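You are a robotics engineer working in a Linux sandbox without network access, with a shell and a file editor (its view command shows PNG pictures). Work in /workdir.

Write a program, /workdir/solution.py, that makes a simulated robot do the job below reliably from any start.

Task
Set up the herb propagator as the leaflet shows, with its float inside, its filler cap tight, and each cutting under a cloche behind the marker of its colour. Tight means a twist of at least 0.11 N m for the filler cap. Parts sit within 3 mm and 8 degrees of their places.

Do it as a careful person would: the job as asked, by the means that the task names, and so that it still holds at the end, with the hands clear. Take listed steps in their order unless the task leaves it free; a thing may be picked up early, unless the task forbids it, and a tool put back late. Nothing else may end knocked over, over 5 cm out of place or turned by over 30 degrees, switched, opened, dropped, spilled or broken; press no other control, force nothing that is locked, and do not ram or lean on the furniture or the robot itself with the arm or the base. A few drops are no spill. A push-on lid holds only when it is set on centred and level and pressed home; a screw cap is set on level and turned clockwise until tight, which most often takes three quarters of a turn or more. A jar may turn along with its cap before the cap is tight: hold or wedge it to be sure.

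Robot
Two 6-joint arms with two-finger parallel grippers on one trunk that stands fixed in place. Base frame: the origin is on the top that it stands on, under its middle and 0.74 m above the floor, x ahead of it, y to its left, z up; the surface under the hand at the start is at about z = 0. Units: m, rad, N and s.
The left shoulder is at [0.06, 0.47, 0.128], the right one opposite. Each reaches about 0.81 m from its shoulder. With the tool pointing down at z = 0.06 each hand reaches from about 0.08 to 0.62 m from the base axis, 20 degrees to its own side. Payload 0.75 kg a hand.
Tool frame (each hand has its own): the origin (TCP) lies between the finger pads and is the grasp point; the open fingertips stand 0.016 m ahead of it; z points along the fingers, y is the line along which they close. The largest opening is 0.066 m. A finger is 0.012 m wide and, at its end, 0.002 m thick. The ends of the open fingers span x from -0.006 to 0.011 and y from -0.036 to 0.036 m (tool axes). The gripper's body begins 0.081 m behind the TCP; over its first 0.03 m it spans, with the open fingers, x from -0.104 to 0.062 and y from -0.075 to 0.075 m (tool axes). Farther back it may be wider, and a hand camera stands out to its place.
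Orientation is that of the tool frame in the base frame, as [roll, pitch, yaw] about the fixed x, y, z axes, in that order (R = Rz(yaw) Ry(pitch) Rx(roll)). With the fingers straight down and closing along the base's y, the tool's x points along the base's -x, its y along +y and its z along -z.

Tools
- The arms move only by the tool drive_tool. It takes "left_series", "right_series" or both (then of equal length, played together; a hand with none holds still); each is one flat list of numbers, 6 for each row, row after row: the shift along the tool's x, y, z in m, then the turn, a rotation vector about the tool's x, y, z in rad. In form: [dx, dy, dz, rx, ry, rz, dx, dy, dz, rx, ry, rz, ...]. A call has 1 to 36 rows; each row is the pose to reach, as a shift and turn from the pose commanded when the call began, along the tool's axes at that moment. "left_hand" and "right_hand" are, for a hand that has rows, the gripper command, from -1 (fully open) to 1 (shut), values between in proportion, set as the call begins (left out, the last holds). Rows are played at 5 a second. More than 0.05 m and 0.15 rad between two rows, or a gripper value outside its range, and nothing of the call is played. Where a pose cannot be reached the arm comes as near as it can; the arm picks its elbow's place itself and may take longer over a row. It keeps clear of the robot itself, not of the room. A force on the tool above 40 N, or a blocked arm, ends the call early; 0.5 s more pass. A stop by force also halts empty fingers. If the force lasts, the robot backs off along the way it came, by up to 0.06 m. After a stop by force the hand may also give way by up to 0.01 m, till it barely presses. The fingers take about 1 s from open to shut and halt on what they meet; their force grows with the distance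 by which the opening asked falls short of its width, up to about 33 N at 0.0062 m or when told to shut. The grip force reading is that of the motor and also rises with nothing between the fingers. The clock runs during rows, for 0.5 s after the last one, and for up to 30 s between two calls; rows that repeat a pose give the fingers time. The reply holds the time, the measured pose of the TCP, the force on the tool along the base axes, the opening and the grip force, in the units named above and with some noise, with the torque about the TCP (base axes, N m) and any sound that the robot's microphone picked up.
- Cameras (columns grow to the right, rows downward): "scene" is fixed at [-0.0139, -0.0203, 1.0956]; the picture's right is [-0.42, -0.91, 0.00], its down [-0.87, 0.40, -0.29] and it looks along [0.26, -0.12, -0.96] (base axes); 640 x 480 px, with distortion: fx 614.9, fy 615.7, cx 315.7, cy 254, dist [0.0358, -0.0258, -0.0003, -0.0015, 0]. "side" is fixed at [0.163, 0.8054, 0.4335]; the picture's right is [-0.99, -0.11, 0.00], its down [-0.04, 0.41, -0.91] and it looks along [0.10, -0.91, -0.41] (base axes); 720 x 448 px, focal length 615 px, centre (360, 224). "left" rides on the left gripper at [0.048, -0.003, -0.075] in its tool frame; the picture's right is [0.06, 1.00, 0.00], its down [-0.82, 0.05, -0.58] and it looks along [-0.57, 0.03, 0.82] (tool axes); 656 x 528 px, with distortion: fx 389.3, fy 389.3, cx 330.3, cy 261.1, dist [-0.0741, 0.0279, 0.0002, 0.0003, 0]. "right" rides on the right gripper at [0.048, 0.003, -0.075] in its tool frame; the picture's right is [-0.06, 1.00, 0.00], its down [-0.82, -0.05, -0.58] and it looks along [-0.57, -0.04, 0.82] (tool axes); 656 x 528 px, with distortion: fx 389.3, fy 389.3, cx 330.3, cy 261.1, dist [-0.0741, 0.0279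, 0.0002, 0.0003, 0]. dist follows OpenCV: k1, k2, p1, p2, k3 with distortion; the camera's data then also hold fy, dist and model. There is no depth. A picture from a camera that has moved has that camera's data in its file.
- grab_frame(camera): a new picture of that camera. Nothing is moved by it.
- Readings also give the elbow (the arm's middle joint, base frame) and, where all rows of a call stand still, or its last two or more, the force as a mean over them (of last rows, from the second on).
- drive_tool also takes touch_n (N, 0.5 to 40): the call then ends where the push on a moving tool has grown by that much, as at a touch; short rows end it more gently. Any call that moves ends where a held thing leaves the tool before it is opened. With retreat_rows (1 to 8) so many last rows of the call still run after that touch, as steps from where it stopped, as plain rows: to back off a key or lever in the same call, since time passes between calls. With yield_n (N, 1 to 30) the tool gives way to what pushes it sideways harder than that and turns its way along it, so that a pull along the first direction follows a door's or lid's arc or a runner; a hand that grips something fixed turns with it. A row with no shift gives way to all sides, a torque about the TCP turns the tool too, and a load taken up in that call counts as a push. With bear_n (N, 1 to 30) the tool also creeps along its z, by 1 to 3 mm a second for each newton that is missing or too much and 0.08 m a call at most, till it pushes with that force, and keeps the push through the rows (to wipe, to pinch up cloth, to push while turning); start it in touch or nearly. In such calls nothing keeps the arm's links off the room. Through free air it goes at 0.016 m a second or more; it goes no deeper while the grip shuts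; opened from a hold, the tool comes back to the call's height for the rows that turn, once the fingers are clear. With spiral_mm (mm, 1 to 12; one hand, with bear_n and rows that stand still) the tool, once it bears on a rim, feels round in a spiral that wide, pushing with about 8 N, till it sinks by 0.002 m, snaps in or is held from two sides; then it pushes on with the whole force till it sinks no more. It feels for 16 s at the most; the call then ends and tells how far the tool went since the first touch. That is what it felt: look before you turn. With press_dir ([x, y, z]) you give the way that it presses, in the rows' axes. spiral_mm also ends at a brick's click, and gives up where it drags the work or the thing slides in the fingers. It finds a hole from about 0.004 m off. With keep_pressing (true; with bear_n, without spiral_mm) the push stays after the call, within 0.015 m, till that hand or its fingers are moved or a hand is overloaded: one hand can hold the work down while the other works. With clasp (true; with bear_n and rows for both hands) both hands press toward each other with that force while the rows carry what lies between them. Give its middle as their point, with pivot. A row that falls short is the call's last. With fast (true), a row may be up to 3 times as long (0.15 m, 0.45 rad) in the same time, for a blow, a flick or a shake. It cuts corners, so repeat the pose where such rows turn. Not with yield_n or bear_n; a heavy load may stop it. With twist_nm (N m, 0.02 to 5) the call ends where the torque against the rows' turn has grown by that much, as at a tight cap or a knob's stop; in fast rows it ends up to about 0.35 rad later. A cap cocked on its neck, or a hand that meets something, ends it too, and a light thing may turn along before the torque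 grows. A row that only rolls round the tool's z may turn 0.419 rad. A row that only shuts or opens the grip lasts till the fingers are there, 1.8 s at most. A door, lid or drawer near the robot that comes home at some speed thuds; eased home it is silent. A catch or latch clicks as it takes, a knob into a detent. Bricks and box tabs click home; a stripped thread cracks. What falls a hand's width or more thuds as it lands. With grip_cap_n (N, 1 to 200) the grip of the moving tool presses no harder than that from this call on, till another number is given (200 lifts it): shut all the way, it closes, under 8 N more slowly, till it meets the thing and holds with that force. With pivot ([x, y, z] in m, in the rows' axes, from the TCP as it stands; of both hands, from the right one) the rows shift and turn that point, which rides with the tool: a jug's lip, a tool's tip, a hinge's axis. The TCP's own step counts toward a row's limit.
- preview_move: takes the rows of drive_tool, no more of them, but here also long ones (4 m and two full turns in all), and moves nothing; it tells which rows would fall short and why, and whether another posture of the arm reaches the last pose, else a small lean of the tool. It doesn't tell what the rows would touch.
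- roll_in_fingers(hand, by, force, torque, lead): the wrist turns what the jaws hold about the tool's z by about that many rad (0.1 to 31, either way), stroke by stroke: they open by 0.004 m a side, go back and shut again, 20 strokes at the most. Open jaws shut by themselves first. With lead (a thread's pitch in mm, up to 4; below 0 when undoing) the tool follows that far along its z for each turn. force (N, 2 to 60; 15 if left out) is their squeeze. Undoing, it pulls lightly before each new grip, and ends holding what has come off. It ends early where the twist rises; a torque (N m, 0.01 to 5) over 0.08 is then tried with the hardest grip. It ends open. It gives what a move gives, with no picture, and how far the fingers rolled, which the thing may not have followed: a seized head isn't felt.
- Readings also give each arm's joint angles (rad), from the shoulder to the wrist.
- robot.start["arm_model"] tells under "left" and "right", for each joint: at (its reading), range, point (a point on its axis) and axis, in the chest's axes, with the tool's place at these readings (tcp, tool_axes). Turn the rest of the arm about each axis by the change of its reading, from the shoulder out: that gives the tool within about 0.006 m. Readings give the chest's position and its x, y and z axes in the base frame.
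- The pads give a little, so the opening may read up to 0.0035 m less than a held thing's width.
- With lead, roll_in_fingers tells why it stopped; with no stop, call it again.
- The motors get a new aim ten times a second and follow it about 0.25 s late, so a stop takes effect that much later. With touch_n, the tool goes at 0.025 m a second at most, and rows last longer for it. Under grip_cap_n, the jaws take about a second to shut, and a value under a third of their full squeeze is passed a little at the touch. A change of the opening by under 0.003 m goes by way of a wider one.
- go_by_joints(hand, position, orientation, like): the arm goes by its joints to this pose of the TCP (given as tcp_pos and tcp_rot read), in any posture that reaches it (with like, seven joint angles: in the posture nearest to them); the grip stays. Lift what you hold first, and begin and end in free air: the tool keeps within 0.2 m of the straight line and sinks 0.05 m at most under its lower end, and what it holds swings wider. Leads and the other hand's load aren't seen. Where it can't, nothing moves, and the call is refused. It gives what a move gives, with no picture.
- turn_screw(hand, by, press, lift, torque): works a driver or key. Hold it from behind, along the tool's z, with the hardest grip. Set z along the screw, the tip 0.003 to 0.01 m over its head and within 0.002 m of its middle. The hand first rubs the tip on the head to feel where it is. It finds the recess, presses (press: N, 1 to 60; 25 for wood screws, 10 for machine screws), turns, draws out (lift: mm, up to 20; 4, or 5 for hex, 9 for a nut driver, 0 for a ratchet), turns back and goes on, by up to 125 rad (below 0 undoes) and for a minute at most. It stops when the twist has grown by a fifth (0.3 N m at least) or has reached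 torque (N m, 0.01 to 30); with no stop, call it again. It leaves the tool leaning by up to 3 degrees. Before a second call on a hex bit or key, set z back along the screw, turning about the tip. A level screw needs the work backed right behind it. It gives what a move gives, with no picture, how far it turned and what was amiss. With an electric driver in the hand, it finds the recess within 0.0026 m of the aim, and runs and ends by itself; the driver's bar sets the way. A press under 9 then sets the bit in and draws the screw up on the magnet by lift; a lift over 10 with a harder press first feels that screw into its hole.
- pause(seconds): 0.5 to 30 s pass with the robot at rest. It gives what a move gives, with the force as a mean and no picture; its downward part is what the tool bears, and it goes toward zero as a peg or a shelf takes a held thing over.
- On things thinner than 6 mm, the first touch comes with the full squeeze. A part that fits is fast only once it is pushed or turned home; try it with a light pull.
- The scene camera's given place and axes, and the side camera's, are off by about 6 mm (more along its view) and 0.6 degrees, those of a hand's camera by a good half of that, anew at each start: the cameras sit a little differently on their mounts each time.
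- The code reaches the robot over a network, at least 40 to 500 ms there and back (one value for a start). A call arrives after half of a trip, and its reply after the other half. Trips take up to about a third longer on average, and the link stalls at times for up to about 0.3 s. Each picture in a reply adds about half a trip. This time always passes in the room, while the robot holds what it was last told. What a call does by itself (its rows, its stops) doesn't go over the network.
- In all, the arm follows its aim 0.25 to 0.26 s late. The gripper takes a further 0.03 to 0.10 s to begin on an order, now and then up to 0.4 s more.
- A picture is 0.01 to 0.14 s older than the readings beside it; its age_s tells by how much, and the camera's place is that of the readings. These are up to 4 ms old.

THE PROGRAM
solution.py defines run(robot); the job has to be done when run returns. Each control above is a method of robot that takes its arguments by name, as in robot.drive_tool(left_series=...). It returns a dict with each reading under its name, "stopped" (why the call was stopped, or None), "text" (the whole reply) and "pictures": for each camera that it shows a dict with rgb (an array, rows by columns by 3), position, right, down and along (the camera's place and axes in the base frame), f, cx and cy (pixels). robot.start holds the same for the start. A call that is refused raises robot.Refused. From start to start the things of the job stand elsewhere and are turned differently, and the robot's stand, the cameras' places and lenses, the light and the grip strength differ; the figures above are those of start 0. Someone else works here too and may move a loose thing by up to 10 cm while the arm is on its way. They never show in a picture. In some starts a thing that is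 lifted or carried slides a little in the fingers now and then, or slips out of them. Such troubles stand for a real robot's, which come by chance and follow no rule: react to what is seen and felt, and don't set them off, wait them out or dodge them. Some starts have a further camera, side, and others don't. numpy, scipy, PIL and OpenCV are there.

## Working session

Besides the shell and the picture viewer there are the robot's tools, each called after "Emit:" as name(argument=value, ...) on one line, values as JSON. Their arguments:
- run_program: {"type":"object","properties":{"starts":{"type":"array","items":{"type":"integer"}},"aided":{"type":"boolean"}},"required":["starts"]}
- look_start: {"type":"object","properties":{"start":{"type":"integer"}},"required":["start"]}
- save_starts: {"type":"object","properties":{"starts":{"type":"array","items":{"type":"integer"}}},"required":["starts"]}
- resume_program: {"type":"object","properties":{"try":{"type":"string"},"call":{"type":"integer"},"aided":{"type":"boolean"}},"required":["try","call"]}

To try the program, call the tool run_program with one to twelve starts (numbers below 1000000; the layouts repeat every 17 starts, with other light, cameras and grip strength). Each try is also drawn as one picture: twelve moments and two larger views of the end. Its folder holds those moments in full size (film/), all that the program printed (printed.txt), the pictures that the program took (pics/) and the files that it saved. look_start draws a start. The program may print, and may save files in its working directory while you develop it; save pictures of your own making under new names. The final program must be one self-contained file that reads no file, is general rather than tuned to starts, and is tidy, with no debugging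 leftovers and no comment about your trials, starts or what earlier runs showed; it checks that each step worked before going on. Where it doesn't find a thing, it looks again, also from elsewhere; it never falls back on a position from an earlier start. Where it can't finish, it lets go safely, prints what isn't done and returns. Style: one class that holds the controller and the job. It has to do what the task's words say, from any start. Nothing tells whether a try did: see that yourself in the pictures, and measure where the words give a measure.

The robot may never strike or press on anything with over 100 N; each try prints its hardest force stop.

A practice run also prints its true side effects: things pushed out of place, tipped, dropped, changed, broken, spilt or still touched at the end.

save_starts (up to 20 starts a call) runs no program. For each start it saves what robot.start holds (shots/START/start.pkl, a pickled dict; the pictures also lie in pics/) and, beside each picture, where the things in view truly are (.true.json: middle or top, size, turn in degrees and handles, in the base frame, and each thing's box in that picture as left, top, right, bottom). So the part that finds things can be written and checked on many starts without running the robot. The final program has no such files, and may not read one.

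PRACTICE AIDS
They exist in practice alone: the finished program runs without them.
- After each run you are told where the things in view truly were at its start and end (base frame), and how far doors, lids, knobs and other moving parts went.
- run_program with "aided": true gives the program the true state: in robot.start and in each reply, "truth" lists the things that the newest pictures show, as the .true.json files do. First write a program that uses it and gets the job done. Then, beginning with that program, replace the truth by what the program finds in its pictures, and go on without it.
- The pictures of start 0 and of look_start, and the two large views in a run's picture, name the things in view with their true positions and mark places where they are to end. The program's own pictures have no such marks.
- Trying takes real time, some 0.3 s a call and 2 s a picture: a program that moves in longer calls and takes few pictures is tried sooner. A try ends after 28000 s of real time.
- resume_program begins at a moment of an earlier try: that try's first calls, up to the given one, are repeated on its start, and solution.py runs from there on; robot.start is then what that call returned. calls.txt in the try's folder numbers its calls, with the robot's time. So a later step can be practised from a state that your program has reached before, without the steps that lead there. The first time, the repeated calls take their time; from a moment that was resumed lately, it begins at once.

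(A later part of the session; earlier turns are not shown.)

```bash
cd /workdir && cat src/c_vision.py src/d_reach.py
```

```text
# ---------------------------------------------------------------- pictures

def bleached(colour, glare):
    """Adds to the map of a colour the patches of glare that border on it."""
    patches = cv2.connectedComponents(np.uint8(glare > 0))[1]
    border = np.bincount(patches.ravel(), cv2.dilate(np.uint8(colour > 0.8), None).ravel())
    return np.maximum(colour, 0.7 * glare * (border > 0.01 * np.bincount(patches.ravel()))[patches])


def likeness(rgb, paint):
    """How much each pixel looks like a paint rather than like the wooden table."""
    r, g, b = np.moveaxis(rgb, -1, 0)
    top = np.maximum(np.maximum(r, g), b) + 8
    glare = ramp(g / max(g.max(), 220), 0.9, 0.96)
    if paint == "white":
        low = np.minimum(np.minimum(r, g), b)
        return low / 255 * ramp(low / top, 0.35, 0.8)
    if paint in ("glass", "paper"):
        return ramp((r - b) / top, 0.55, 0.05) * ramp(top, 35, 80) * ramp((g - r) / top, 0.22, 0.1)
    if paint == "black":
        return ramp(np.log(top), 5.4, 3.9) * ramp((r - b) / top, 0.55, 0.12) * ramp((g - r) / top, 0.25, 0.08)
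    if paint == "red":
        return ramp((r - g) / top, 0.28, 0.55) * ramp((g - b) / top, 0.28, 0.14)
    if paint == "blue":
        return ramp((b - r) / top, 0.1, 0.4) * ramp((b - g) / top, 0.0, 0.12)
    if paint == "yellow":
        return bleached(ramp((2 * g - b - r) / top, 0.1, 0.35) * ramp((g - r) / top, 0.08, 0.01), glare)
    if paint == "orange":
        return ramp((r - b) / top, 0.45, 0.75) * ramp((g - b) / top, 0.1, 0.2) * ramp((r - g) / top, 0.1, 0.4)
    if paint == "green":
        return ramp((g - r) / top, -0.06, 0.14) * ramp((b - g) / top, 0.12, 0.02)
    if paint == "leaf":
        return ramp((g - r) / top, -0.06, 0.06) * ramp((g - b) / top, 0.05, 0.2) * (1 - glare)
    if paint == "warm":
        return np.clip(5 * (r - g) / top, -0.7, 0.7)
    if paint == "bright":
        return np.log(top) / 1.5
    if paint == "rim":
        return likeness(rgb, "green") + np.log(top) / 1.5
    return np.zeros_like(r)


def view_of(picture):
    axes = Rotation.from_matrix(np.c_[picture["right"], picture["down"], picture["along"]])
    return Record(rgb=cv2.GaussianBlur(np.asarray(picture["rgb"], np.float32), (0, 0), 0.7), maps={},
                  size=np.array(np.shape(picture["rgb"])[1::-1]), f=picture["f"],
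                  focal=np.array([picture["f"], picture.get("fy", picture["f"])]),
                  centre=np.array([picture["cx"], picture["cy"]]) - 0.5,
                  lens=picture.get("dist", np.zeros(5)),
                  pose=from_twist(np.r_[picture["position"], axes.as_rotvec()]))


def paint_map(view, paint):
    if paint not in view.maps:
        view.maps[paint] = likeness(view.rgb, paint).astype(np.float32)
    return view.maps[paint]


def spots_of(points):
    return points[..., :2] / np.maximum(points[..., 2:], 1e-3)


def pixels(view, spots):
    x, y = spots[..., 0], spots[..., 1]
    k1, k2, p1, p2, k3 = view.lens
    square = np.minimum(x * x + y * y, 2.0)
    gain = 1 + square * (k1 + square * (k2 + square * k3))
    skew = np.clip(2 * (p1 * y + p2 * x), -0.1, 0.1)
    bent = np.stack([x * (gain + skew) + p2 * square, y * (gain + skew) + p1 * square], -1)
    return bent * view.focal + view.centre


def sample(image, at):
    return cv2.remap(image, at.astype(np.float32), None, cv2.INTER_LINEAR, borderMode=cv2.BORDER_REPLICATE)


def in_frame(view, at, margin=3):
    return ((at > margin) & (at < view.size - 1 - margin)).all(-1)


def uncovered(view, bodies, paints):
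    """A picture that is 0 where the bodies' solids of these paints show, and 1 elsewhere."""
    mask = np.ones(view.size[::-1], np.uint8)
    for shape, pose in bodies:
        for solid in (solid for solid in shape.solids if solid.paint in paints):
            points = carry(pose, solid.skin)
            points = points[points[:, 2] > 0.01]
            if len(points) > 3:
                cv2.fillConvexPoly(mask, cv2.convexHull(pixels(view, spots_of(points)).astype(np.int32)), 0)
    mask[[0, -1]] = mask[:, [0, -1]] = 0
    return cv2.erode(mask, np.ones((5, 5), np.uint8)).astype(np.float32)


def visible_edges(view, shape, pose, others):
    """The points of a shape's contour at which the picture should change from one paint to another."""
    points, tangents = joined([contour(solid, invert(pose)[:3, 3]) for solid in shape.solids])
    seen, tangents = carry(pose, points), tangents @ pose[:3, :3].T
    spots = spots_of(seen)
    along = tangents[:, :2] - spots * tangents[:, 2:]
    normals = unit(along[:, ::-1] * [1, -1])

    def sides(bodies, chosen):
        nudge = normals[chosen] * 0.2 / view.f
        found = cast(bodies, np.r_[spots[chosen] - nudge, spots[chosen] + nudge])
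        return [column.reshape(2, -1) for column in found]

    def shows(chosen, depth, paint):
        return ((paint[0] != paint[1]) & ~np.isin(paint, ("blind", "leaf", "soft")).any(0)
                & (depth.min(0) > seen[chosen, 2] - 4 * MM))

    chosen = np.flatnonzero((seen[:, 2] > 0.02) & (norm(along, axis=1) > 0.25))
    depth, paint = sides([(shape, pose)], chosen)
    keep = shows(chosen, depth, paint)
    whole = max(keep.sum(), 1)
    keep &= in_frame(view, pixels(view, spots[chosen]))
    chosen, depth, paint = chosen[keep], depth[:, keep], paint[:, keep]
    other_depth, other_paint = sides(others, chosen)
    other_paint[(other_paint == "blind") & (other_depth > seen[chosen, 2] + 0.02)] = ""
    other_paint[other_paint == "rim"] = "green"
    other_depth += 2 * MM
    depth, paint = np.minimum(depth, other_depth), np.where(other_depth < depth, other_paint, paint)
    paint[(paint == "white") & (paint[::-1] == "glass")] = "warm"
    keep = shows(chosen, depth, paint)
    chosen = chosen[keep]
    return Record(points=points[chosen], spots=spots[chosen], normals=normals[chosen], paints=paint[:, keep],
                  exposed=len(chosen) / whole)


def sidedness(view, edges, at):
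    """For each edge, how much more the pixels in its row of `at` look like its first side than its second."""
    signs = {paint: (edges.paints[0] == paint) * 1.0 - (edges.paints[1] == paint) for paint in np.unique(edges.paints)}
    return sum(sign[:, None] * sample(paint_map(view, paint), at) for paint, sign in signs.items())


def slide_edges(view, edges, pose, reach):
    """Shifts a pose by up to `reach` pixels so as to set most edges on a fitting change of colour."""
    seen = carry(pose, edges.points)
    steps = np.linspace(-reach, reach, min(2 * int(reach) + 1, 35))
    shifts = np.array(list(itertools.product(steps, steps)))
    votes = 0
    for across in np.array([1.2, 1.5 + reach / 12]) / view.f:
        first, second = [sidedness(view, edges, pixels(view, spots_of(seen) + edges.normals * side)[:, None] + shifts)
                         for side in (-across, across)]
        votes = votes + np.clip(first - second, -0.1, 0.3).mean(0)
    votes *= 1 - 0.15 * (shifts ** 2).sum(1) / reach ** 2
    return votes.max(), shift(*shifts[votes.argmax()] * seen[:, 2].mean() / view.f) @ pose


def find_edges(view, edges, reach):
    """How many pixels along its normal each edge shows in the picture, and whether it does."""
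    steps = np.arange(-reach - 3.0, reach + 4)
    at = pixels(view, edges.spots[:, None] + edges.normals[:, None] * steps[:, None] / view.f)
    fitting = sidedness(view, edges, at)
    contrast = (fitting[:, :-6] + fitting[:, 1:-5] - fitting[:, 5:-1] - fitting[:, 6:]) / 2
    colours = sample(view.rgb, at)
    slope = norm(colours[:, 3:-1] - colours[:, 1:-3], axis=2)
    before, here, after, steps = slope[:, :-2], slope[:, 1:-1], slope[:, 2:], steps[3:-3]
    score = np.minimum(contrast, 0.6) * np.sqrt(np.minimum(here, 60))
    faintest = np.where((edges.paints == "yellow").any(0), 10, 4)[:, None]
    score *= (here >= before) & (here > after) & (here > faintest) & (contrast > 0.06)
    score *= np.exp(-0.5 * (steps / (0.7 * reach + 0.5)) ** 2)
    best = np.arange(len(score)), score.argmax(1)
    bend = np.minimum(before[best] - 2 * here[best] + after[best], -1e-6)
    return steps[best[1]] + 0.5 * (before[best] - after[best]) / bend, score[best] > 0


def under_leaves(view, shape, edges):
    """Which edges of a shape that has leaves are hidden by them in the picture."""
    at = pixels(view, edges.spots[:, None] + edges.normals[:, None] * np.c_[[-1.5, 1.5]] / view.f)
    leafy = any(solid.paint == "leaf" for solid in shape.solids)
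    return sample(paint_map(view, "leaf" if leafy else ""), at).max(1) > 0.5


def snap_outline(view, shape, pose, expected, prior, others, reach):
    """Moves a shape from a pose before the camera until its edges lie on the picture's nearby ones."""
    for span in [span for span in (16, 10, 6, 4) if span <= reach] + [3, 3]:
        edges = visible_edges(view, shape, pose, others)
        if len(edges.points) < 12:
            return None
        (offset, found), hidden = find_edges(view, edges, span), under_leaves(view, shape, edges)
        found &= ~hidden
        target = (edges.spots * edges.normals).sum(1) + offset / view.f
        for scale in np.array([2, 2, 1, 1]) * max(span / 5, 0.7):
            seen = carry(pose, edges.points)
            level = (spots_of(seen) * edges.normals).sum(1)
            miss = (target - level) * view.f
            pull = (np.c_[edges.normals, -level] / seen[:, 2:] * view.f) @ pose[:3, :3]
            slopes = np.c_[pull, np.cross(edges.points, pull)]
            weight = found / (1 + (miss / scale) ** 2) ** 2 / (2 * scale) ** 2
            information = slopes.T @ (slopes * weight[:, None])
            push = slopes.T @ (weight * miss) - prior @ between(expected, pose)
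            pose = pose @ from_twist(np.linalg.solve(information + prior, push))
    change = between(expected, pose)
    matched = found & (np.abs(miss) < max(1.2, 0.5 * MM * view.f / seen[:, 2].mean()))
    return Record(pose=pose, information=information, evidence=(information + prior) @ change, edges=edges,
                  surprise=change @ prior @ change, matched=matched, share=matched.mean() / (1 - 0.7 * hidden.mean()))


def fit_outline(view, shape, expected, spread, others, guess=None):
    """Fits a shape that is expected at a pose with a covariance; None if too little of it is in sight."""
    reaches = [4]
    if guess is None:
        middle = carry(expected, shape.middle)
        lever, scale = adjoint(invert(shift(*middle)) @ expected), view.f / max(middle[2], 0.06)
        variances = np.diag(lever @ spread @ lever.T)
        slack, swing = scale * np.sqrt([9 * variances[:2].max(), 4 * variances[3:].max() * shape.radius ** 2])
        guess, edges = expected, visible_edges(view, shape, expected, others)
        if len(edges.points) < 12:
            return None
        if slack > 3:
            spin = 2 * np.sqrt(spread[5, 5])
            count = min(int(spin * shape.radius * scale / 3), 7)
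            poses = [expected @ shift(*shape.middle) @ turn("z", spin * i / max(count, 1)) @ shift(*-shape.middle)
                     for i in range(-count, count + 1)]
            guess = max((slide_edges(view, edges, pose, min(slack, 70)) for pose in poses), key=first_of)[1]
        if swing > 2:
            reaches.append(4 + swing)
    fits = [snap_outline(view, shape, guess, expected, np.linalg.inv(spread), others, reach) for reach in reaches]
    return max(filter(None, fits), key=lambda fit: fit.share - 0.005 * fit.surprise, default=None)


def fit_noise(view, fit, flaw):
    """The covariance that blur, glare and flaws of the model leave in a fitted pose."""
    middle = fit.edges.points.mean(0)
    sight = middle - invert(fit.pose)[:3, 3]
    size = 2 * norm(fit.edges.points - middle, axis=1).mean()
    flaw = (0.3 * norm(sight) / view.f + flaw) / fit.share ** 2
    noise = np.diag(np.repeat([flaw, flaw / size + 0.001], 3) ** 2)
    noise[:3, :3] += np.outer(sight, sight) * (flaw / size) ** 2
    lever = adjoint(shift(*middle))
    return lever @ noise @ lever.T


def match_silhouettes(view, thing, poses, free, slack):
    """Slides the thing's silhouette over the picture by up to `slack`, for poses that share a line of sight.

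    Returns, for each pose, how well the silhouette fits at best and the spot where its middle then is.
    """
    middle = carry(poses[0], thing.shape.middle)
    half = 30 if thing.kind in ("deck", "marker", "float") else 16
    pitch = 1.15 * thing.shape.radius * norm(middle) / middle[2] ** 2 / half
    play = int(slack / middle[2] / pitch) + 1
    steps = np.arange(-half - play, half + play + 1) * pitch
    grid = np.stack(np.meshgrid(steps, steps), -1) + spots_of(middle)
    at = pixels(view, grid)
    clear = np.float32(sample(free, at) > 0.5)

    def slide(image, stencil):
        return cv2.matchTemplate(image * clear, stencil, cv2.TM_CCORR)

    patches = {paint: cv2.GaussianBlur(sample(paint_map(view, paint), at), (0, 0), 0.8) for paint in thing.paints}
    results = []
    for pose in poses:
        drawn = cast([(thing.shape, pose)], grid[play:-play, play:-play].reshape(-1, 2))[1].reshape(2 * half + 1, -1)
        window = cv2.dilate(np.float32(drawn != ""), np.ones((13, 13)))
        area, score = slide(clear, window) + 1e-3, 0
        for paint, weight in thing.paints.items():
            stencil = cv2.GaussianBlur(np.float32((drawn == paint) | (drawn == "soft")), (0, 0), 0.8)
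            shown, mean = np.maximum(slide(clear, stencil), 0), slide(patches[paint], window) / area
            spread = np.maximum(slide(clear, stencil ** 2) - shown ** 2 / area, 0.5)
            scatter = np.maximum(slide(patches[paint] ** 2, window) - area * mean ** 2, 0.1)
            common = slide(patches[paint], stencil) - shown * mean
            score = score + (weight * common / np.sqrt(spread * scatter) * ramp(common / spread, 0, 0.25)
                             * ramp(shown / (stencil.sum() + 1e-3), 0.1, 0.8) ** 0.5)
        row, column = np.unravel_index(score.argmax(), score.shape)
        results.append((score[row, column], grid[row + half, column + half]))
    return results


def likely_spots(view, camera, thing, free):
    """The spots of the picture at which the thing's main paint gathers over the table."""
    pitch, height = 4 * MM, carry(thing.rests[0].pose, thing.shape.middle)[2]
    xs, ys = np.meshgrid(np.arange(-0.06, 0.72, pitch), np.arange(-0.72, 0.72, pitch), indexing="ij")
    seen = carry(invert(camera), np.stack([xs, ys, np.full(xs.shape, height)], -1))
    spots = spots_of(seen)
    at = pixels(view, spots)
    clear = sample(free, at) * (seen[..., 2] > 0.05).astype(np.float32)
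    paint = sample(paint_map(view, next(iter(thing.paints))), at) * clear
    size = (0.15 if thing.kind in ("marker", "float") else 0.3) * thing.shape.radius / pitch
    window = (2 * int(4 * size) + 1,) * 2
    ground = cv2.blur(paint, window) / np.maximum(cv2.blur(clear, window), 1e-3)
    heat = cv2.GaussianBlur(paint - ground * clear, (0, 0), size)
    found, least = [], max(0.05, 0.3 * heat.max())
    while len(found) < 6 and heat.max() > least:
        peak = np.unravel_index(heat.argmax(), heat.shape)
        found.append(spots[peak])
        heat[np.hypot(xs - xs[peak], ys - ys[peak]) < thing.shape.radius] = 0
    return found


def on_level(camera, spot, height):
    """Where the line of sight through a spot reaches a height."""
    ray = camera[:3, :3] @ np.r_[spot, 1]
    return camera[:3, 3] + ray * (height - camera[2, 3]) / min(ray[2], -0.05)


def looseness(thing, pose, shifts, turns):
    """The covariance of a thing's pose that may shift along the room's axes and turn about its middle."""
    lever = adjoint(invert(pose) @ shift(*carry(pose, thing.shape.middle)))
    if thing.round:
        lever[5] = 0
    spreads = np.r_[np.broadcast_to(shifts, 3), np.broadcast_to(turns, 3)]
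    return lever @ np.diag(spreads ** 2) @ lever.T + 1e-10 * np.eye(6)


def recognise(view, camera, thing, others, spots=None, floor=0.0):
    """Searches the picture for a thing in any of the ways that it may lie on a floor; gives the best find or None."""
    hiding = {"blind", "paper", *thing.paints}
    if thing.kind in ("pot", "cap", "cloche"):
        hiding = hiding - {"white"} if floor else hiding | {"green", "white"}
    if thing.colour == "yellow" and not floor:
        hiding |= {"white", "glass"}
    camera, free = shift(z=-floor) @ camera, uncovered(view, others, hiding)
    guesses = []
    for spot, rest in itertools.product(spots or likely_spots(view, camera, thing, free), thing.rests):
        height = carry(rest.pose, thing.shape.middle)[2]
        poses = [turn("z", yaw * DEG) @ rest.pose for yaw in rest.yaws]
        place = invert(camera) @ shift(*on_level(camera, spot, height)[:2])
        matches = match_silhouettes(view, thing, [place @ pose for pose in poses], free, 0.6 * thing.shape.radius)
        guesses += [Record(score=score - rest.rarity, pose=shift(*on_level(camera, best, height)[:2]) @ pose, rest=rest)
                    for (score, best), pose in sorted(zip(matches, poses), key=lambda match: -match[0][0])[:3]]
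    finds = []
    for guess in sorted(guesses, key=lambda guess: -guess.score)[:5]:
        if guess.score > 0.45:
            doubt = looseness(thing, guess.pose, [0.05 * thing.shape.radius] * 2 + [6 * MM],
                              np.hypot([guess.rest.wobble] * 2 + [0.1], 0.02))
            fit = fit_outline(view, thing.shape, invert(camera) @ guess.pose, doubt, others)
            if fit and fit.share > (0.6 if floor else min(thing.crisp, view.crisp)) and fit.edges.exposed > 0.3 and fit.surprise < 60:
                guess.score += 0.5 * fit.share - 0.005 * fit.surprise
                guess.pose, guess.fitted = shift(z=floor) @ guess.pose, fit.pose
                finds.append(guess)
    return max(finds, key=lambda find: find.score, default=None)


# ---------------------------------------------------------------- reach and clearance

ORDER = ("float", "deck", "cap", "pot", "cutting", "cloche", "marker")
FINGER_PLAY = 0.010
LOOK_BACK = 0.060
HOVER = 0.013
WELL_VOTES = 40
FIRM_TOUCH = 9
ATTEMPTS = 20
SQUEEZE = {"deck": 40}
SEARCH_SPOTS = [(0.3, -0.3), (0.15, -0.15), (0.48, -0.25), (0.45, -0.48), (0.24, -0.5), (0.36, -0.05),
                (0.18, 0.1), (0.25, 0.32), (0.42, 0.25), (0.4, 0.48)]
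SIGHT_LINE = np.array([-np.sin(17 * DEG), 0, np.cos(17 * DEG)])


@functools.cache
def fingers(tenths_of_mm):
    return shape_of([solid for sign in (1, -1) for solid in finger_solids(tenths_of_mm * MM / 20, sign)])


def distance_to(solids, points):
    """The least distance from convex solids to the points, as far as it is under 5 cm."""
    least = 0.05
    for solid in solids:
        near = points[((points > solid.hull.min(0) - least) & (points < solid.hull.max(0) + least)).all(1)]
        least = (near @ solid.planes[:, :3].T + solid.planes[:, 3]).max(1).min(initial=least)
    return least


def kinship(tool, other):
    """How alike two grasps are, from 0 to 1."""
    return (ramp(norm(tool[:3, 3] - other[:3, 3]), 0.03, 0.01) * ramp(abs(tool[:3, 1] @ other[:3, 1]), 0.7, 1)
            * ramp(tool[:3, 2] @ other[:3, 2], 0.7, 1))


def hold_pose(grip_, lean):
    """The pose of a tool that pinches along the x axis, seen from the part's foot under the grip."""
    height = np.clip(grip_.floor + grip_.bite * np.cos(lean) + 8 * abs(np.sin(lean)), grip_.at[2], grip_.top)
    return (shift(z=height * MM) @ turn("z", -np.pi / 2) @ turn("y", np.pi + lean)
            @ shift(-MM, 0, (grip_.bite - FINGERTIP) * MM))


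def holds_of(thing, pose):
    """The ways to pinch a thing at a pose from above.

    The hold that it is in already is one of them, and is judged with some grace.
    """
    spins = np.arange(0, 360, 15) * DEG + np.arctan2(pose[2, 1], pose[2, 0])
    ways = []
    for number, grip_ in enumerate(thing.grips):
        bearings = spins if thing.round else np.array([grip_.closing, grip_.closing + 180]) * DEG
        ways += [(number, lean, shift(*np.multiply(grip_.at[:2], MM)), hold_pose(grip_, lean * DEG), bearings)
                 for lean in range(-grip_.steepest, grip_.steepest + 1, 10)]
    if thing.hold:
        tool = invert(thing.pose)
        bearings = spins - np.arctan2(tool[1, 1], tool[0, 1]) if thing.round else [0]
        ways.append((thing.hold.key[0], "held", np.eye(4), tool, bearings))
    for number, lean, foot, tool, bearings in ways:
        grace = lean == "held"
        for index, bearing in enumerate(bearings):
            turned = foot @ turn("z", bearing) @ tool
            _, slope, rise, _ = pose[2] @ turned
            if abs(slope) < (0.75 if thing.round else 0.3) and rise < (-0.4 if grace else -0.49):
                yield Record(key=(number, lean, 0 if thing.round else index), grip=thing.grips[number],
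                             bearing=bearing, pose=turned, grace=grace)
```

```bash
cd /workdir && cat src/e_filter.py
```

```text
class Gardener:
    """The controller and the job. A step that fails raises RuntimeError and is tried anew."""

    def __init__(self, robot):
        self.robot = robot
        self.nodes, self.covariance = [], np.zeros((0, 0))
        self.arms = [self.add_arm("left", 1), self.add_arm("right", -1)]
        self.scene = self.add_node(Record(name="scene"), view_of(robot.start["pictures"]["scene"]).pose, None,
                                   [0.006, 0.006, 0.012, 0.01, 0.01, 0.01])
        self.things = [self.add_node(thing, np.eye(4), None, np.zeros(6)) for thing in make_kit()]
        for thing in self.things:
            thing.found = thing.confirmed = thing.carried = thing.installed = False
            thing.placings, thing.hold = 0, None
        self.trough, self.deck, self.cap = (self.all_of(kind)[0] for kind in ("trough", "deck", "cap"))
        self.fixtures = [(shape, np.eye(4)) for shape in FIXTURES]
        self.boards = np.zeros((0, 3))
        self.vantages, self.failed_stances, self.cap_turned = [], [], 0.0
        self.prepared = self.cap_tight = self.checked = False

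    def all_of(self, kind):
        return [thing for thing in self.things if thing.kind == kind]

    # ------------------------------------------------------------ the filter

    def add_node(self, node, pose, holder, spreads):
        """Enters something whose pose, relative to its holder, the filter is to keep."""
        node.pose, node.holder, node.slopes = pose, holder, np.eye(6)
        node.slot = slice(6 * len(self.nodes), 6 * len(self.nodes) + 6)
        self.nodes.append(node)
        self.covariance = block_diag(self.covariance, np.diag(np.square(spreads)))
        return node

    def add_arm(self, name, side):
        base = self.add_node(Record(), np.eye(4), None, [0.002] * 3 + [0.004] * 3)
        arm = Record(name=name, side=side, offsets=np.zeros(6), load=None, gauged=False, engaged=False)
        self.add_node(arm, None, base, [0.008, 0.008, 0.008, 0.035, 0.035, 0.035])
        self.read_arm(arm, self.robot.start)
        mount = invert(arm.pose) @ view_of(self.robot.start["pictures"][name]).pose
        arm.camera = self.add_node(Record(name=name), mount, arm, [0.0035] * 3 + [0.006] * 3)
        arm.home = inverse(side, shift(0.3, 0.55 * side, 0.25) @ turn("y", np.pi))
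        return arm

    def read_arm(self, arm, reply):
        tool = shift(*reply[f"{arm.name}_tcp_pos"])
        tool[:3, :3] = Rotation.from_euler("xyz", reply[f"{arm.name}_tcp_rot"]).as_matrix()
        arm.opening, arm.force = reply[f"{arm.name}_width"], np.array(reply[f"{arm.name}_force"])
        self.set_joints(arm, inverse(arm.side, tool))

    @staticmethod
    def set_joints(arm, joints):
        arm.joints, true = joints, joints + arm.offsets
        arm.pose = forward(arm.side, true)
        arm.slopes = np.transpose([between(arm.pose, forward(arm.side, true + 1e-5 * e)) for e in np.eye(6)]) / 1e-5

    def locate(self, node):
        """A node's pose in the room, and how it changes with the filter's state."""
        if node is None:
            return np.eye(4), np.zeros((6, len(self.covariance)))
        pose, slopes = self.locate(node.holder)
        slopes = adjoint(invert(node.pose)) @ slopes
        slopes[:, node.slot] += node.slopes
        return pose @ node.pose, slopes

    def where(self, node):
        return np.eye(4) if node is None else self.where(node.holder) @ node.pose

    def middle(self, thing):
        return carry(self.where(thing), thing.shape.middle)

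    def relative(self, origin, node):
        (first, first_slopes), (second, second_slopes) = self.locate(origin), self.locate(node)
        pose = invert(first) @ second
        return pose, second_slopes - adjoint(invert(pose)) @ first_slopes

    def learn(self, slopes, information, evidence, noise):
        """The Kalman update for a measurement in information form that has further noise on top."""
        discount = np.linalg.inv(np.eye(6) + information @ (noise + slopes @ self.covariance @ slopes.T))
        gain = self.covariance @ slopes.T @ discount
        change = gain @ evidence
        self.covariance -= gain @ information @ slopes @ self.covariance
        self.covariance = (self.covariance + self.covariance.T) / 2
        for node in self.nodes:
            if hasattr(node, "offsets"):
                node.offsets = node.offsets + change[node.slot]
                self.set_joints(node, node.joints)
            else:
                node.pose = node.pose @ from_twist(change[node.slot])

    def loosen(self, thing, shifts, turns):
        self.covariance[thing.slot, thing.slot] += looseness(thing, self.where(thing), shifts, turns)

    def hand_over(self, thing, holder):
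        """From now on the thing moves with this holder."""
        passage = np.eye(len(self.covariance))
        thing.pose, passage[thing.slot] = self.relative(holder, thing)
        thing.holder = holder
        self.covariance = passage @ self.covariance @ passage.T

    def assume(self, thing, holder, pose, shifts, turns):
        thing.holder, thing.pose = holder, pose
        self.covariance[thing.slot] = self.covariance[:, thing.slot] = 0
        self.loosen(thing, shifts, turns)

    # ------------------------------------------------------------ seeing

    def bodies(self, origin=None, without=()):
        """The shapes of all that is known to be in the room, with their poses as seen from a node."""
        found = [(thing.shape, self.where(thing)) for thing in self.things
                 if thing.found and not any(thing is other for other in without)] + self.fixtures
        for arm in self.arms:
            if not any(arm is other for other in without):
                elbow, wrist, tool = arm.holder.pose @ arm_frames(arm.side, arm.joints + arm.offsets)
                found += [(LINK, elbow), (LINK, wrist), (HAND, tool), (fingers(round(arm.opening * 1e4)), tool)]
        inward = invert(self.where(origin))
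        return [(shape, inward @ pose) for shape, pose in found]

    def take_picture(self, camera, subject):
        view = view_of(self.robot.grab_frame(camera=camera.name)["pictures"][camera.name])
        view.camera, view.subject, view.crisp, view.seen = camera, subject, 1 if camera.holder else 0.45, []
        view.shows = lambda thing: any(thing is other for other in view.seen)
        return view

    def look(self, camera, subject=None):
        """Takes a picture, measures the things in it and searches it for the missing ones."""
        view = self.take_picture(camera, subject)
        if camera.holder:
            self.covariance[camera.holder.slot, camera.holder.slot] += np.diag(JOINT_DRIFT ** 2)
            self.gauge_fingers(view, camera.holder)
        for thing in self.things:
            near = subject and norm((self.middle(thing) - self.middle(subject))[:2]) < 0.02
            wanted = near or not thing.installed or not thing.holder
            if thing.found and wanted and (thing.confirmed or thing.bulky):
                self.track(view, thing)
        for thing in self.things:
            if thing.found and not thing.confirmed and not thing.bulky and camera.holder:
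                self.confirm(view, thing)
        for thing in self.things:
            if not thing.found:
                self.adopt(view, thing, self.search(view, thing))
        return view

    def gauge_fingers(self, view, arm):
        """Learns from the open fingers where the camera sits on the hand, while that is still unknown."""
        expected, slopes = self.relative(arm.camera, arm)
        spread = slopes @ self.covariance @ slopes.T
        if spread[1, 1] > MM ** 2:
            fit = fit_outline(view, fingers(round(arm.opening * 1e4)), expected, spread, [])
            if fit and fit.share > 0.8:
                self.learn(slopes, fit.information, fit.evidence, fit_noise(view, fit, 0.3 * MM))

    def measure(self, view, thing, extra=0.0, guess=None):
        """Fits a thing's outline where the filter, with this much extra covariance, allows it to be."""
        expected, slopes = self.relative(view.camera, thing)
        spread = slopes @ self.covariance @ slopes.T + extra + 1e-10 * np.eye(6)
        middle = carry(expected, thing.shape.middle)
        if angle_between(middle, Z) > np.arctan(0.5 * norm(view.size) / view.f) + thing.shape.radius / norm(middle):
            return None
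        shape = thing.potted if thing.kind == "cutting" and thing.holder and self.misfit(thing) < 1 else thing.shape
        fit = fit_outline(view, shape, expected, spread, self.bodies(view.camera, [thing]), guess)
        if fit is None or fit.edges.exposed < 0.12:
            return None
        fit.slopes, fit.good = slopes, fit.share > min(thing.crisp, view.crisp) and fit.surprise < 25
        fit.plain = fit.edges.exposed > 0.55 and middle[2] < 0.5
        return fit

    def track(self, view, thing, guess=None):
        """Updates a known thing from the picture; doubts it if it should show plainly and doesn't."""
        if not thing.installed and not thing.bulky:
            self.loosen(thing, 0.3 * MM, 0.003)
        first = fit = self.measure(view, thing, guess=guess)
        if fit and thing is self.trough and thing.well_votes < WELL_VOTES:
            first = fit = self.find_well(view, fit)
        convincing = 0 if thing is not view.subject else 0.9 if thing.kind == "marker" else 0.65
        if fit and fit.edges.exposed > 0.3 and (not fit.good or fit.share < convincing):
            fit = self.hunt(view, thing, fit)
        if fit and fit.good:
            self.learn(fit.slopes, fit.information, fit.evidence, fit_noise(view, fit, thing.flaw))
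            view.seen.append(thing)
            thing.confirmed |= fit.plain and thing.bulky or fit.share > 0.7 and thing.holder is not None
        elif first and first.plain and thing.holder is None:
            thing.confirmed, thing.found = False, thing.confirmed or not thing.bulky

    def hunt(self, view, thing, fit):
        """Tries whether a thing that fits badly has been nudged or, if it is the one in question, tipped."""
        nudge = np.full(3, 4 * MM), np.array([1, 1, not thing.round]) * min(0.15, 0.006 / thing.shape.radius)
        if thing.bulky and (thing.installed or thing is self.trough):
            nudge = np.array([8 * MM, 8 * MM, 0]), 0.1 * Z
        extra, given = looseness(thing, self.where(thing), *nudge), thing.pose
        most = 2 + thing.round if thing is view.subject else 0
        trials = [(fit.share + 0.1 if fit.good else 0, fit, given)]
        for steps in itertools.product(*[range(-most, most + 1) if free else [0] for free in nudge[1]]):
            if np.abs(steps).sum() <= most:
                tipped = from_twist(np.r_[thing.shape.middle, 2 * nudge[1] * steps]) @ shift(*-thing.shape.middle)
                thing.pose = given @ tipped
                rival = self.measure(view, thing, extra)
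                if rival and rival.good and (not any(steps) or rival.share > 0.7 and rival.edges.exposed > 0.3):
                    doubt = 0.06 * (any(steps) + np.abs(steps).sum()) + 0.3 * max(fit.edges.exposed - rival.edges.exposed, 0)
                    trials.append((rival.share - doubt - 0.005 * rival.surprise, rival, thing.pose))
        _, best, thing.pose = max(trials, key=first_of)
        if best is not fit:
            self.loosen(thing, *nudge)
        return best

    def find_well(self, view, fit):
        """Turns the trough's model half round if the pictures show the well at its other end."""
        trough, turned = self.trough, fit.pose @ turn("z", np.pi)
        rival = snap_outline(view, trough.shape, turned, turned, 1e6 * np.eye(6), self.bodies(view.camera, [trough]), 3)
        for sign, one in ((1, fit), (-1, rival or fit)):
            trough.well_votes += sign * np.sum(one.matched[one.edges.points[:, 2] < 0.03] - 0.35)
        if trough.well_votes >= 0:
            return fit
        trough.well_votes *= -1
        self.assume(trough, None, trough.pose @ turn("z", np.pi), [0.02, 0.02, 0.0003], [0.001, 0.001, 0.1])
        return self.measure(view, trough, guess=turned)

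    def search(self, view, thing, spots=None):
        """Searches the picture for a thing on the table or, if it has been carried, on the propagator."""
        eye, others = self.where(view.camera), self.bodies(view.camera, [thing])
        finds = [recognise(view, eye, thing, others, spots)]
        if thing.carried:
            floor = DECK_TOP - (thing.rests[0].height if thing.bulky else 4 * MM)
            find = recognise(view, eye, thing, others, spots, floor)
            if find and (np.abs(between(self.where(self.trough), find.pose)[:2]) < self.trough.box.hull[-1, :2]).all():
                finds.append(find)
        return max(filter(None, finds), key=lambda find: find.score, default=None)

    def confirm(self, view, thing):
        """Searches afresh where a doubtful thing is thought to be; two finds that agree confirm it."""
        if thing.holder:
            self.track(view, thing)
        expected, others = self.relative(view.camera, thing)[0], self.bodies(view.camera, [thing])
        middle = carry(expected, thing.shape.middle)
        if (thing.confirmed or not 0.05 < middle[2] < 0.5
                or visible_edges(view, thing.shape, expected, others).exposed < 0.55):
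            return
        find = self.search(view, thing, [spots_of(middle)])
        if find:
            sight = carry(find.fitted, thing.shape.middle)
            alike = abs(find.fitted[:3, 0] @ expected[:3, 0]) > 0.95 or thing.round
            if alike and norm(np.cross(middle, unit(sight))) < 0.02 and find.fitted[:3, 2] @ expected[:3, 2] > 0.95:
                self.track(view, thing)
                thing.confirmed = view.shows(thing)
        if not thing.confirmed:
            self.adopt(view, thing, find)

    def adopt(self, view, thing, find):
        thing.found, thing.confirmed, thing.well_votes = find is not None, False, 0
        if find:
            wobble = find.rest.wobble
            self.assume(thing, None, find.pose, [0.03, 0.03, min(0.005, 0.3 * wobble)], [wobble, wobble, 0.2])
            self.track(view, thing, find.fitted)
```

```bash
cd /workdir && cat src/f_motion.py src/g_plan.py
```

```text
    # ------------------------------------------------------------ moving

    def call(self, control, **arguments):
        reply = getattr(self.robot, control)(**arguments)
        for arm in self.arms:
            self.read_arm(arm, reply)
        return reply

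    @staticmethod
    def joints_for(arm, tool):
        return inverse(arm.side, invert(arm.holder.pose) @ tool) - arm.offsets

    def command_anew(self, arm, joints):
        """Sends the arm to an absolute pose, from which later rows can be counted."""
        tool = forward(arm.side, joints)
        self.call("go_by_joints", hand=arm.name, position=tool[:3, 3].tolist(),
                  orientation=Rotation.from_matrix(tool[:3, :3]).as_euler("xyz").tolist(),
                  like=np.insert(joints, 2, 0).tolist())
        arm.command = joints

    def relax(self):
        """Commands both arms to where they are, which ends any strain and makes their commands known."""
        for arm in self.arms:
            with contextlib.suppress(self.robot.Refused):
                self.command_anew(arm, arm.joints - joint_loads(arm.joints)[0])

    def play(self, arm, commands, opening=None, **options):
        """Plays a path through joint commands; if it is cut short, tells why."""
        rows = []
        for first, last in zip([arm.command, *commands], commands):
            tools = [forward(arm.side, joints) for joints in np.linspace(first, last, 9)]
            pace = max(max(norm(step[:3]) / 0.04, norm(step[3:]) / 0.13) for step in map(between, tools, tools[1:]))
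            rows += list(np.linspace(first, last, int(8 * pace) + 2)[1:])
        if opening is not None:
            options[f"{arm.name}_hand"] = float(np.clip(1 - 2 * opening / FULL_OPENING, -1, 1))
        for start in range(0, len(rows), 36):
            origin, batch = forward(arm.side, arm.command), rows[start:start + 36]
            series = np.ravel([between(origin, forward(arm.side, row)) for row in batch]).tolist()
            reply = self.call("drive_tool", **{f"{arm.name}_series": series}, **options)
            arm.command = batch[-1]
            if reply["stopped"] or "out of reach" in reply["text"]:
                arm.command = arm.joints
                self.relax()
                return reply["stopped"] or "out of reach"
        return None

    def drive(self, arm, commands, opening=None, **options):
        if reason := self.play(arm, commands, opening, **options):
            raise RuntimeError(f"the {arm.name} arm's move was cut short ({reason.split(';')[0]})")
        if self.has_dropped(arm):
            raise RuntimeError(f"the {arm.load.name} slipped out of the fingers")

    @staticmethod
    def has_dropped(arm):
        return arm.load is not None and arm.opening < 0.6 * arm.grasp

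    def ensure_reach(self, arm, *tools):
        origin = forward(arm.side, arm.command)
        rows = [between(origin, forward(arm.side, self.joints_for(arm, tool))) for tool in tools]
        if "fall short" in self.robot.preview_move(**{f"{arm.name}_series": np.ravel(rows).tolist()})["text"]:
            raise RuntimeError(f"the {arm.name} arm would fall short")

    def set_fingers(self, arm, opening, **options):
        self.drive(arm, [arm.command], opening, **options)

    def step(self, arm, tool):
        """A short straight move that leads each joint by its sag and its friction."""
        wanted = self.joints_for(arm, tool)
        if joint_room(wanted) < -0.03:
            raise RuntimeError(f"the {arm.name} arm is at the end of its reach")
        sag, friction = joint_loads(wanted)
        change, strain = wanted - arm.joints, arm.command + joint_loads(arm.joints)[0] - arm.joints
        lead = np.sign(change) * np.clip(np.sign(change) * strain, 0.8 * friction, 1.5 * friction + 0.003)
        command = np.where(np.abs(change) > 0.0005, wanted + lead - sag, arm.command)
        start = self.where(arm)
        way = between(start, tool)
        between_ends = np.linspace(0, 1, int(norm(way[:3]) / 0.015) + 2)[1:]
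        self.drive(arm, [self.joints_for(arm, start @ from_twist(way * part_)) + command - wanted
                         for part_ in between_ends])

    def settle(self, arm, tool, tolerance=0.6 * MM):
        """Corrects the hand's pose. Its height, in which the joints stick most, matters least."""
        point = arm.load.pose[:3, 3] if arm.load else FINGERTIP * MM * Z
        for _ in range(5):
            miss = (carry(self.where(arm), point) - carry(tool, point)) * (1, 1, 0.25)
            skew = norm(between(self.where(arm), tool)[3:])
            if np.hypot(norm(miss), 0.05 * skew) < tolerance or arm.force[2] > FIRM_TOUCH:
                return
            self.step(arm, tool)

    def obstacles(self, arm, without=()):
        return np.vstack([carry(pose, shape.skin) for shape, pose in self.bodies(None, [arm, arm.load, *without])])

    @staticmethod
    def clearance(arm, joints, opening, obstacles, load=None):
        """How near the hand, the forearm and a load come to the table or the obstacles."""
        _, wrist, tool = arm.holder.pose @ arm_frames(arm.side, joints + arm.offsets)
        near = obstacles[(np.abs(obstacles - wrist[:3, 3]) < (0.4 if load else 0.3)).all(1)]
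        points = carry(invert(tool), near)
        close = points[(np.abs(points - (-0.02, 0, -0.1)) < (0.12, 0.11, 0.16)).all(1)]
        folded = np.c_[close[:, 0], np.abs(close[:, 1]) - opening / 2, close[:, 2]]
        gaps = [distance_to(FINGER, folded), distance_to(HAND_BODY, close) - 3 * MM,
                distance_to(LINK.solids, carry(invert(wrist), near)) - 8 * MM,
                carry(tool, HAND_CORNERS)[:, 2].min() - 11 * MM, body_room(forward(arm.side, joints)) / 2 + 0.01]
        if load:
            gaps.append(distance_to([load.box], carry(invert(load.pose), points)))
        return min(gaps)

    def travel(self, arm, end, opening=None):
        """Swings the arm to a posture, over all that is in the way."""
        start, obstacles = arm.joints, self.obstacles(arm)
        widest = max(arm.opening, opening or 0)
        ends = [(forward(arm.side, joints)[:3, 3], self.clearance(arm, joints, widest, obstacles, arm.load))
                for joints in (start, end)]

        def margin(joints):
            at = forward(arm.side, joints)[:3, 3]
            needed = min(0.025, *[gap - 2 * MM + 0.25 * norm(at - point) for point, gap in ends])
            return self.clearance(arm, joints, widest, obstacles, arm.load) - needed

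        routes = []
        for rise in (0, 0.1, 0.2, 0.35, 0.55):
            lift = rise * np.array([0, -1, 0, 0, 0, 0])
            route = [start, start + lift, end + lift, end] if rise else [start, end]
            worst = min(margin(joints) for first, last in zip(route, route[1:])
                        for joints in np.linspace(first, last, int(np.abs(last - first) @ JOINT_LEVERS / 0.025) + 2))
            routes.append((worst, route))
            if worst >= 0:
                break
        worst, route = max(routes, key=lambda entry: entry[0])
        if worst < -0.015:
            raise RuntimeError(f"the {arm.name} arm finds no clear way")
        sag, friction = joint_loads(end)
        heading = np.where(end != route[-2], end - route[-2], end - start)
        command = end - sag + np.clip(3 * heading, -0.8 * friction, 0.8 * friction)
        self.drive(arm, [joints - joint_loads(joints)[0] for joints in route[1:-1]] + [command] * 2, opening)

    def park(self, *arms):
        for arm in arms:
            if np.abs(arm.joints - arm.home)[:3].max() > 0.1:
                self.travel(arm, arm.home)

    def other(self, arm):
        return self.arms[arm is self.arms[0]]

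    def inspect(self, point, distance, arms, thing=None, slant=20 * DEG):
        """Looks at a point with a hand camera, from a side that hasn't been tried lately."""
        choices = []
        for arm, yaw, lean in itertools.product(arms, np.arange(0, 360, 20) * DEG, np.arange(-60, 46, 15) * DEG):
            tool = turn("z", yaw) @ turn("y", np.pi + lean)
            sight = tool[:3, :3] @ SIGHT_LINE
            eye = point - distance * sight
            tool[:3, 3] = eye - tool[:3, :3] @ arm.camera.pose[:3, 3]
            joints = self.joints_for(arm, tool)
            if joint_room(joints) > 0.1:
                stale = sum(np.exp(-(norm(tool[:3, 3] - old[:3, 3]) / distance) ** 2 * 4
                                   - norm(between(tool, old)[3:]) ** 2) for old in self.vantages[-4:])
                effort = 0.25 * np.abs(joints - arm.joints).max() + 0.3 * abs(lean)
                choices.append([2 * stale + effort + 1.5 * abs(angle_between(sight, -Z) - slant), arm, tool, joints])
        obstacles, best = {arm.name: self.obstacles(arm) for arm in arms}, [np.inf]
        for cost, arm, tool, joints in sorted(choices, key=lambda choice: choice[0]):
            if cost < best[0] and self.clearance(arm, joints, FULL_OPENING, obstacles[arm.name], arm.load) > 0.025:
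                cost += 3 * self.hidden_share(thing, tool @ arm.camera.pose, arm) if thing else 0
                best = min(best, [cost, arm, tool, joints], key=lambda choice: choice[0])
        if best[0] == np.inf:
            return Record(shows=lambda _: False)
        _, arm, tool, joints = best
        self.vantages.append(tool)
        self.travel(arm, joints, None if arm.load else FULL_OPENING)
        return self.look(arm.camera, thing)

    def hidden_share(self, thing, camera, arm):
        points = carry(invert(camera) @ self.where(thing), thing.shape.skin[::len(thing.shape.skin) // 60])
        depth = cast([(shape, invert(camera) @ pose) for shape, pose in self.bodies(None, [thing, arm])],
                     spots_of(points))[0]
        return np.mean(depth < points[:, 2] - 2 * MM)

    # ------------------------------------------------------------ planning

    def seats(self, thing):
        """What a part is to sit on, and its poses there, each with a cost."""
        if thing.kind == "float":
            return self.trough, [(shift(*np.r_[WELL, 5.5] * MM), 0)]
        if thing.kind == "deck":
            return self.trough, [(shift(z=DECK_TOP), 0)]
        if thing.kind == "cap":
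            return self.deck, [(shift(*np.multiply(NECK, MM), height), 0) for height in (CAP_LOOSE, CAP_TIGHT)]
        if thing.kind == "marker":
            seat = shift(STATIONS[thing.colour] * MM, MARKER_ROW * MM)
            return self.deck, [(seat, 0), (seat @ turn("z", np.pi), 1.5)]
        taken = [other.pose[0, 3] for other in self.all_of(thing.kind) if other.installed and other is not thing]
        free = [x * MM for colour, x in STATIONS.items()
                if thing.colour in (None, colour) and all(abs(x * MM - other) > 0.03 for other in taken)]
        depth = {"pot": 36.3, "cutting": 14, "cloche": 0}[thing.kind]
        return self.deck, [(shift(x, POT_ROW * MM, -depth * MM), 0) for x in free]

    def stances(self, thing, pose, rise):
        """The cheapest stance for each arm and kind of hold in which a thing at a pose is held and lifted."""
        built = [other for other in self.things if other.installed and other is not thing]
        loose = self.obstacles(self.arms[0], [thing, *built, *self.arms])
        firm = np.vstack([carry(pose, thing.shape.skin)] + [carry(self.where(one), one.shape.skin) for one in built])
        local, obstacles = carry(invert(pose), firm), []
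        for grip_ in thing.grips:
            away = norm(local - np.array(grip_.at) * MM, axis=1)
            touchable = (away < grip_.width / 2 + 0.012) | ((away < 0.06) & (local[:, 2] < grip_.floor * MM))
            obstacles.append(np.vstack([loose, firm[~touchable]]))
        floor, options = carry(pose, thing.shape.skin)[:, 2].min(), []
        for hold, arm in itertools.product(holds_of(thing, pose), self.arms):
            tool = pose @ hold.pose
            postures = [self.joints_for(arm, tool)]
            least, slope = 0.02 if hold.grace else 0.06, abs(tool[2, 1])
            lowest = carry(tool, FINGER[0].hull)[:, 2].min() - slope * (hold.grip.width + FINGER_PLAY) / 2
            if joint_room(postures[0]) < least or lowest < floor:
                continue
            postures += [self.joints_for(arm, tool @ shift(z=-LOOK_BACK)), self.joints_for(arm, shift(z=rise) @ tool)]
            room = min(map(joint_room, postures))
            if room >= least:
                cost = (hold.grip.cost / 2 + 0.8 * angle_between(tool[:3, 2], -Z) ** 2 + ramp(room, 0.35, 0.06)
                        + slope ** 2 + 0.03 * abs(postures[0][5]) + 1.5 * sum(kinship(tool, old) for old in self.failed_stances))
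                options.append(Record(cost=cost, arm=arm, hold=hold, pose=pose, postures=postures))
        best = {}
        for option in sorted(options, key=cost_of):
            key = option.arm.name, *option.hold.key
            if key in best and best[key].cost <= option.cost:
                continue
            gap = min(self.clearance(option.arm, joints, option.hold.grip.width + FINGER_PLAY, obstacles[key[1]])
                      for joints in option.postures[:2])
            option.cost += 2.5 * ramp(gap, 0.02, MM) ** 2
            if gap > (-3 * MM if option.hold.grace else MM):
                best[key] = min(option, best.get(key, option), key=cost_of)
        return best

    @staticmethod
    def carries(thing, picks, places, support=None, extra=0.0):
        """The ways to take a thing in one of some stances and to put it down in one of the others."""
        for key in picks.keys() & places.keys():
            pick, place = picks[key], places[key]
            if place.hold.grip.final or not support:
                yield Record(cost=pick.cost + place.cost + extra, thing=thing, arm=pick.arm, hold=pick.hold,
                             support=support, goal=place.pose @ turn("z", place.hold.bearing - pick.hold.bearing))

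    def picks(self, thing):
        if thing.hold:
            key = thing.holder.name, thing.hold.key[0], "held", 0
            return {key: Record(cost=0.0, arm=thing.holder, hold=Record(bearing=0.0))}
        return self.stances(thing, self.where(thing), self.lift_of(thing))

    def free_spots(self, thing):
        """Open places on the bare table, the handiest first."""
        others = self.obstacles(self.arms[0], [thing, *self.arms])
        spots = np.array(list(itertools.product(np.arange(0.08, 0.58, 0.02), np.arange(-0.56, 0.57, 0.02))))
        room = cKDTree(others[others[:, 2] < 0.15, :2]).query(spots)[0]
        usable = (room > thing.shape.radius + 0.02) & (cKDTree(self.boards[:, :2]).query(spots)[0] > 0.055)
        reach = norm(np.abs(spots) - shoulder(1)[:2], axis=1)
        merit = 6 * np.minimum(room, 0.13) - 2 * np.abs(reach - 0.35) - 0.5 * norm(spots - self.middle(thing)[:2], axis=1)
        while usable.any():
            spot = spots[np.argmax(np.where(usable, merit, -np.inf))]
            usable &= norm(spots - spot, axis=1) > 0.12
            yield spot

    def plan(self, things):
        """The best next carry for one of the things: into its seat or, failing that, to where it can be regripped."""
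        plans, known, ends = [], {}, []
        for thing in things:
            support, seats = self.seats(thing)
            if thing.name not in known:
                known[thing.name] = [(self.stances(thing, self.where(support) @ seat, thing.halts[0] + HOVER), cost)
                                     for seat, cost in seats[:1 if thing.round else 2]]
            picks = self.picks(thing)
            ends.append((thing, picks))
            for places, cost in known[thing.name]:
                plans += self.carries(thing, picks, places, support, cost)
        for thing, picks in ends:
            for spot in itertools.islice(self.free_spots(thing), 8):
                if min(map(cost_of, plans), default=np.inf) < min(map(cost_of, picks.values()), default=np.inf) + 4:
                    break
                for rest in (rest for rest in thing.rests if rest.steady):
                    for yaw in rest.yaws[::2]:
                        pose = shift(*spot, -rest.height) @ turn("z", yaw * DEG) @ rest.pose
                        midway = self.stances(thing, pose, 0.03)
                        onward = [carry_.cost for places, cost in known[thing.name]
                                  for carry_ in self.carries(thing, midway, places, support, cost)]
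                        if onward:
                            plans += self.carries(thing, picks, midway, extra=min(onward) + 1.5)
        if not plans:
            raise RuntimeError(f"no hand can bring the {things[0].name} to its place")
        return min(plans, key=cost_of)

    @staticmethod
    def lift_of(thing):
        return max(0.03, thing.halts[0] + 5 * MM if thing.holder else 0)
```

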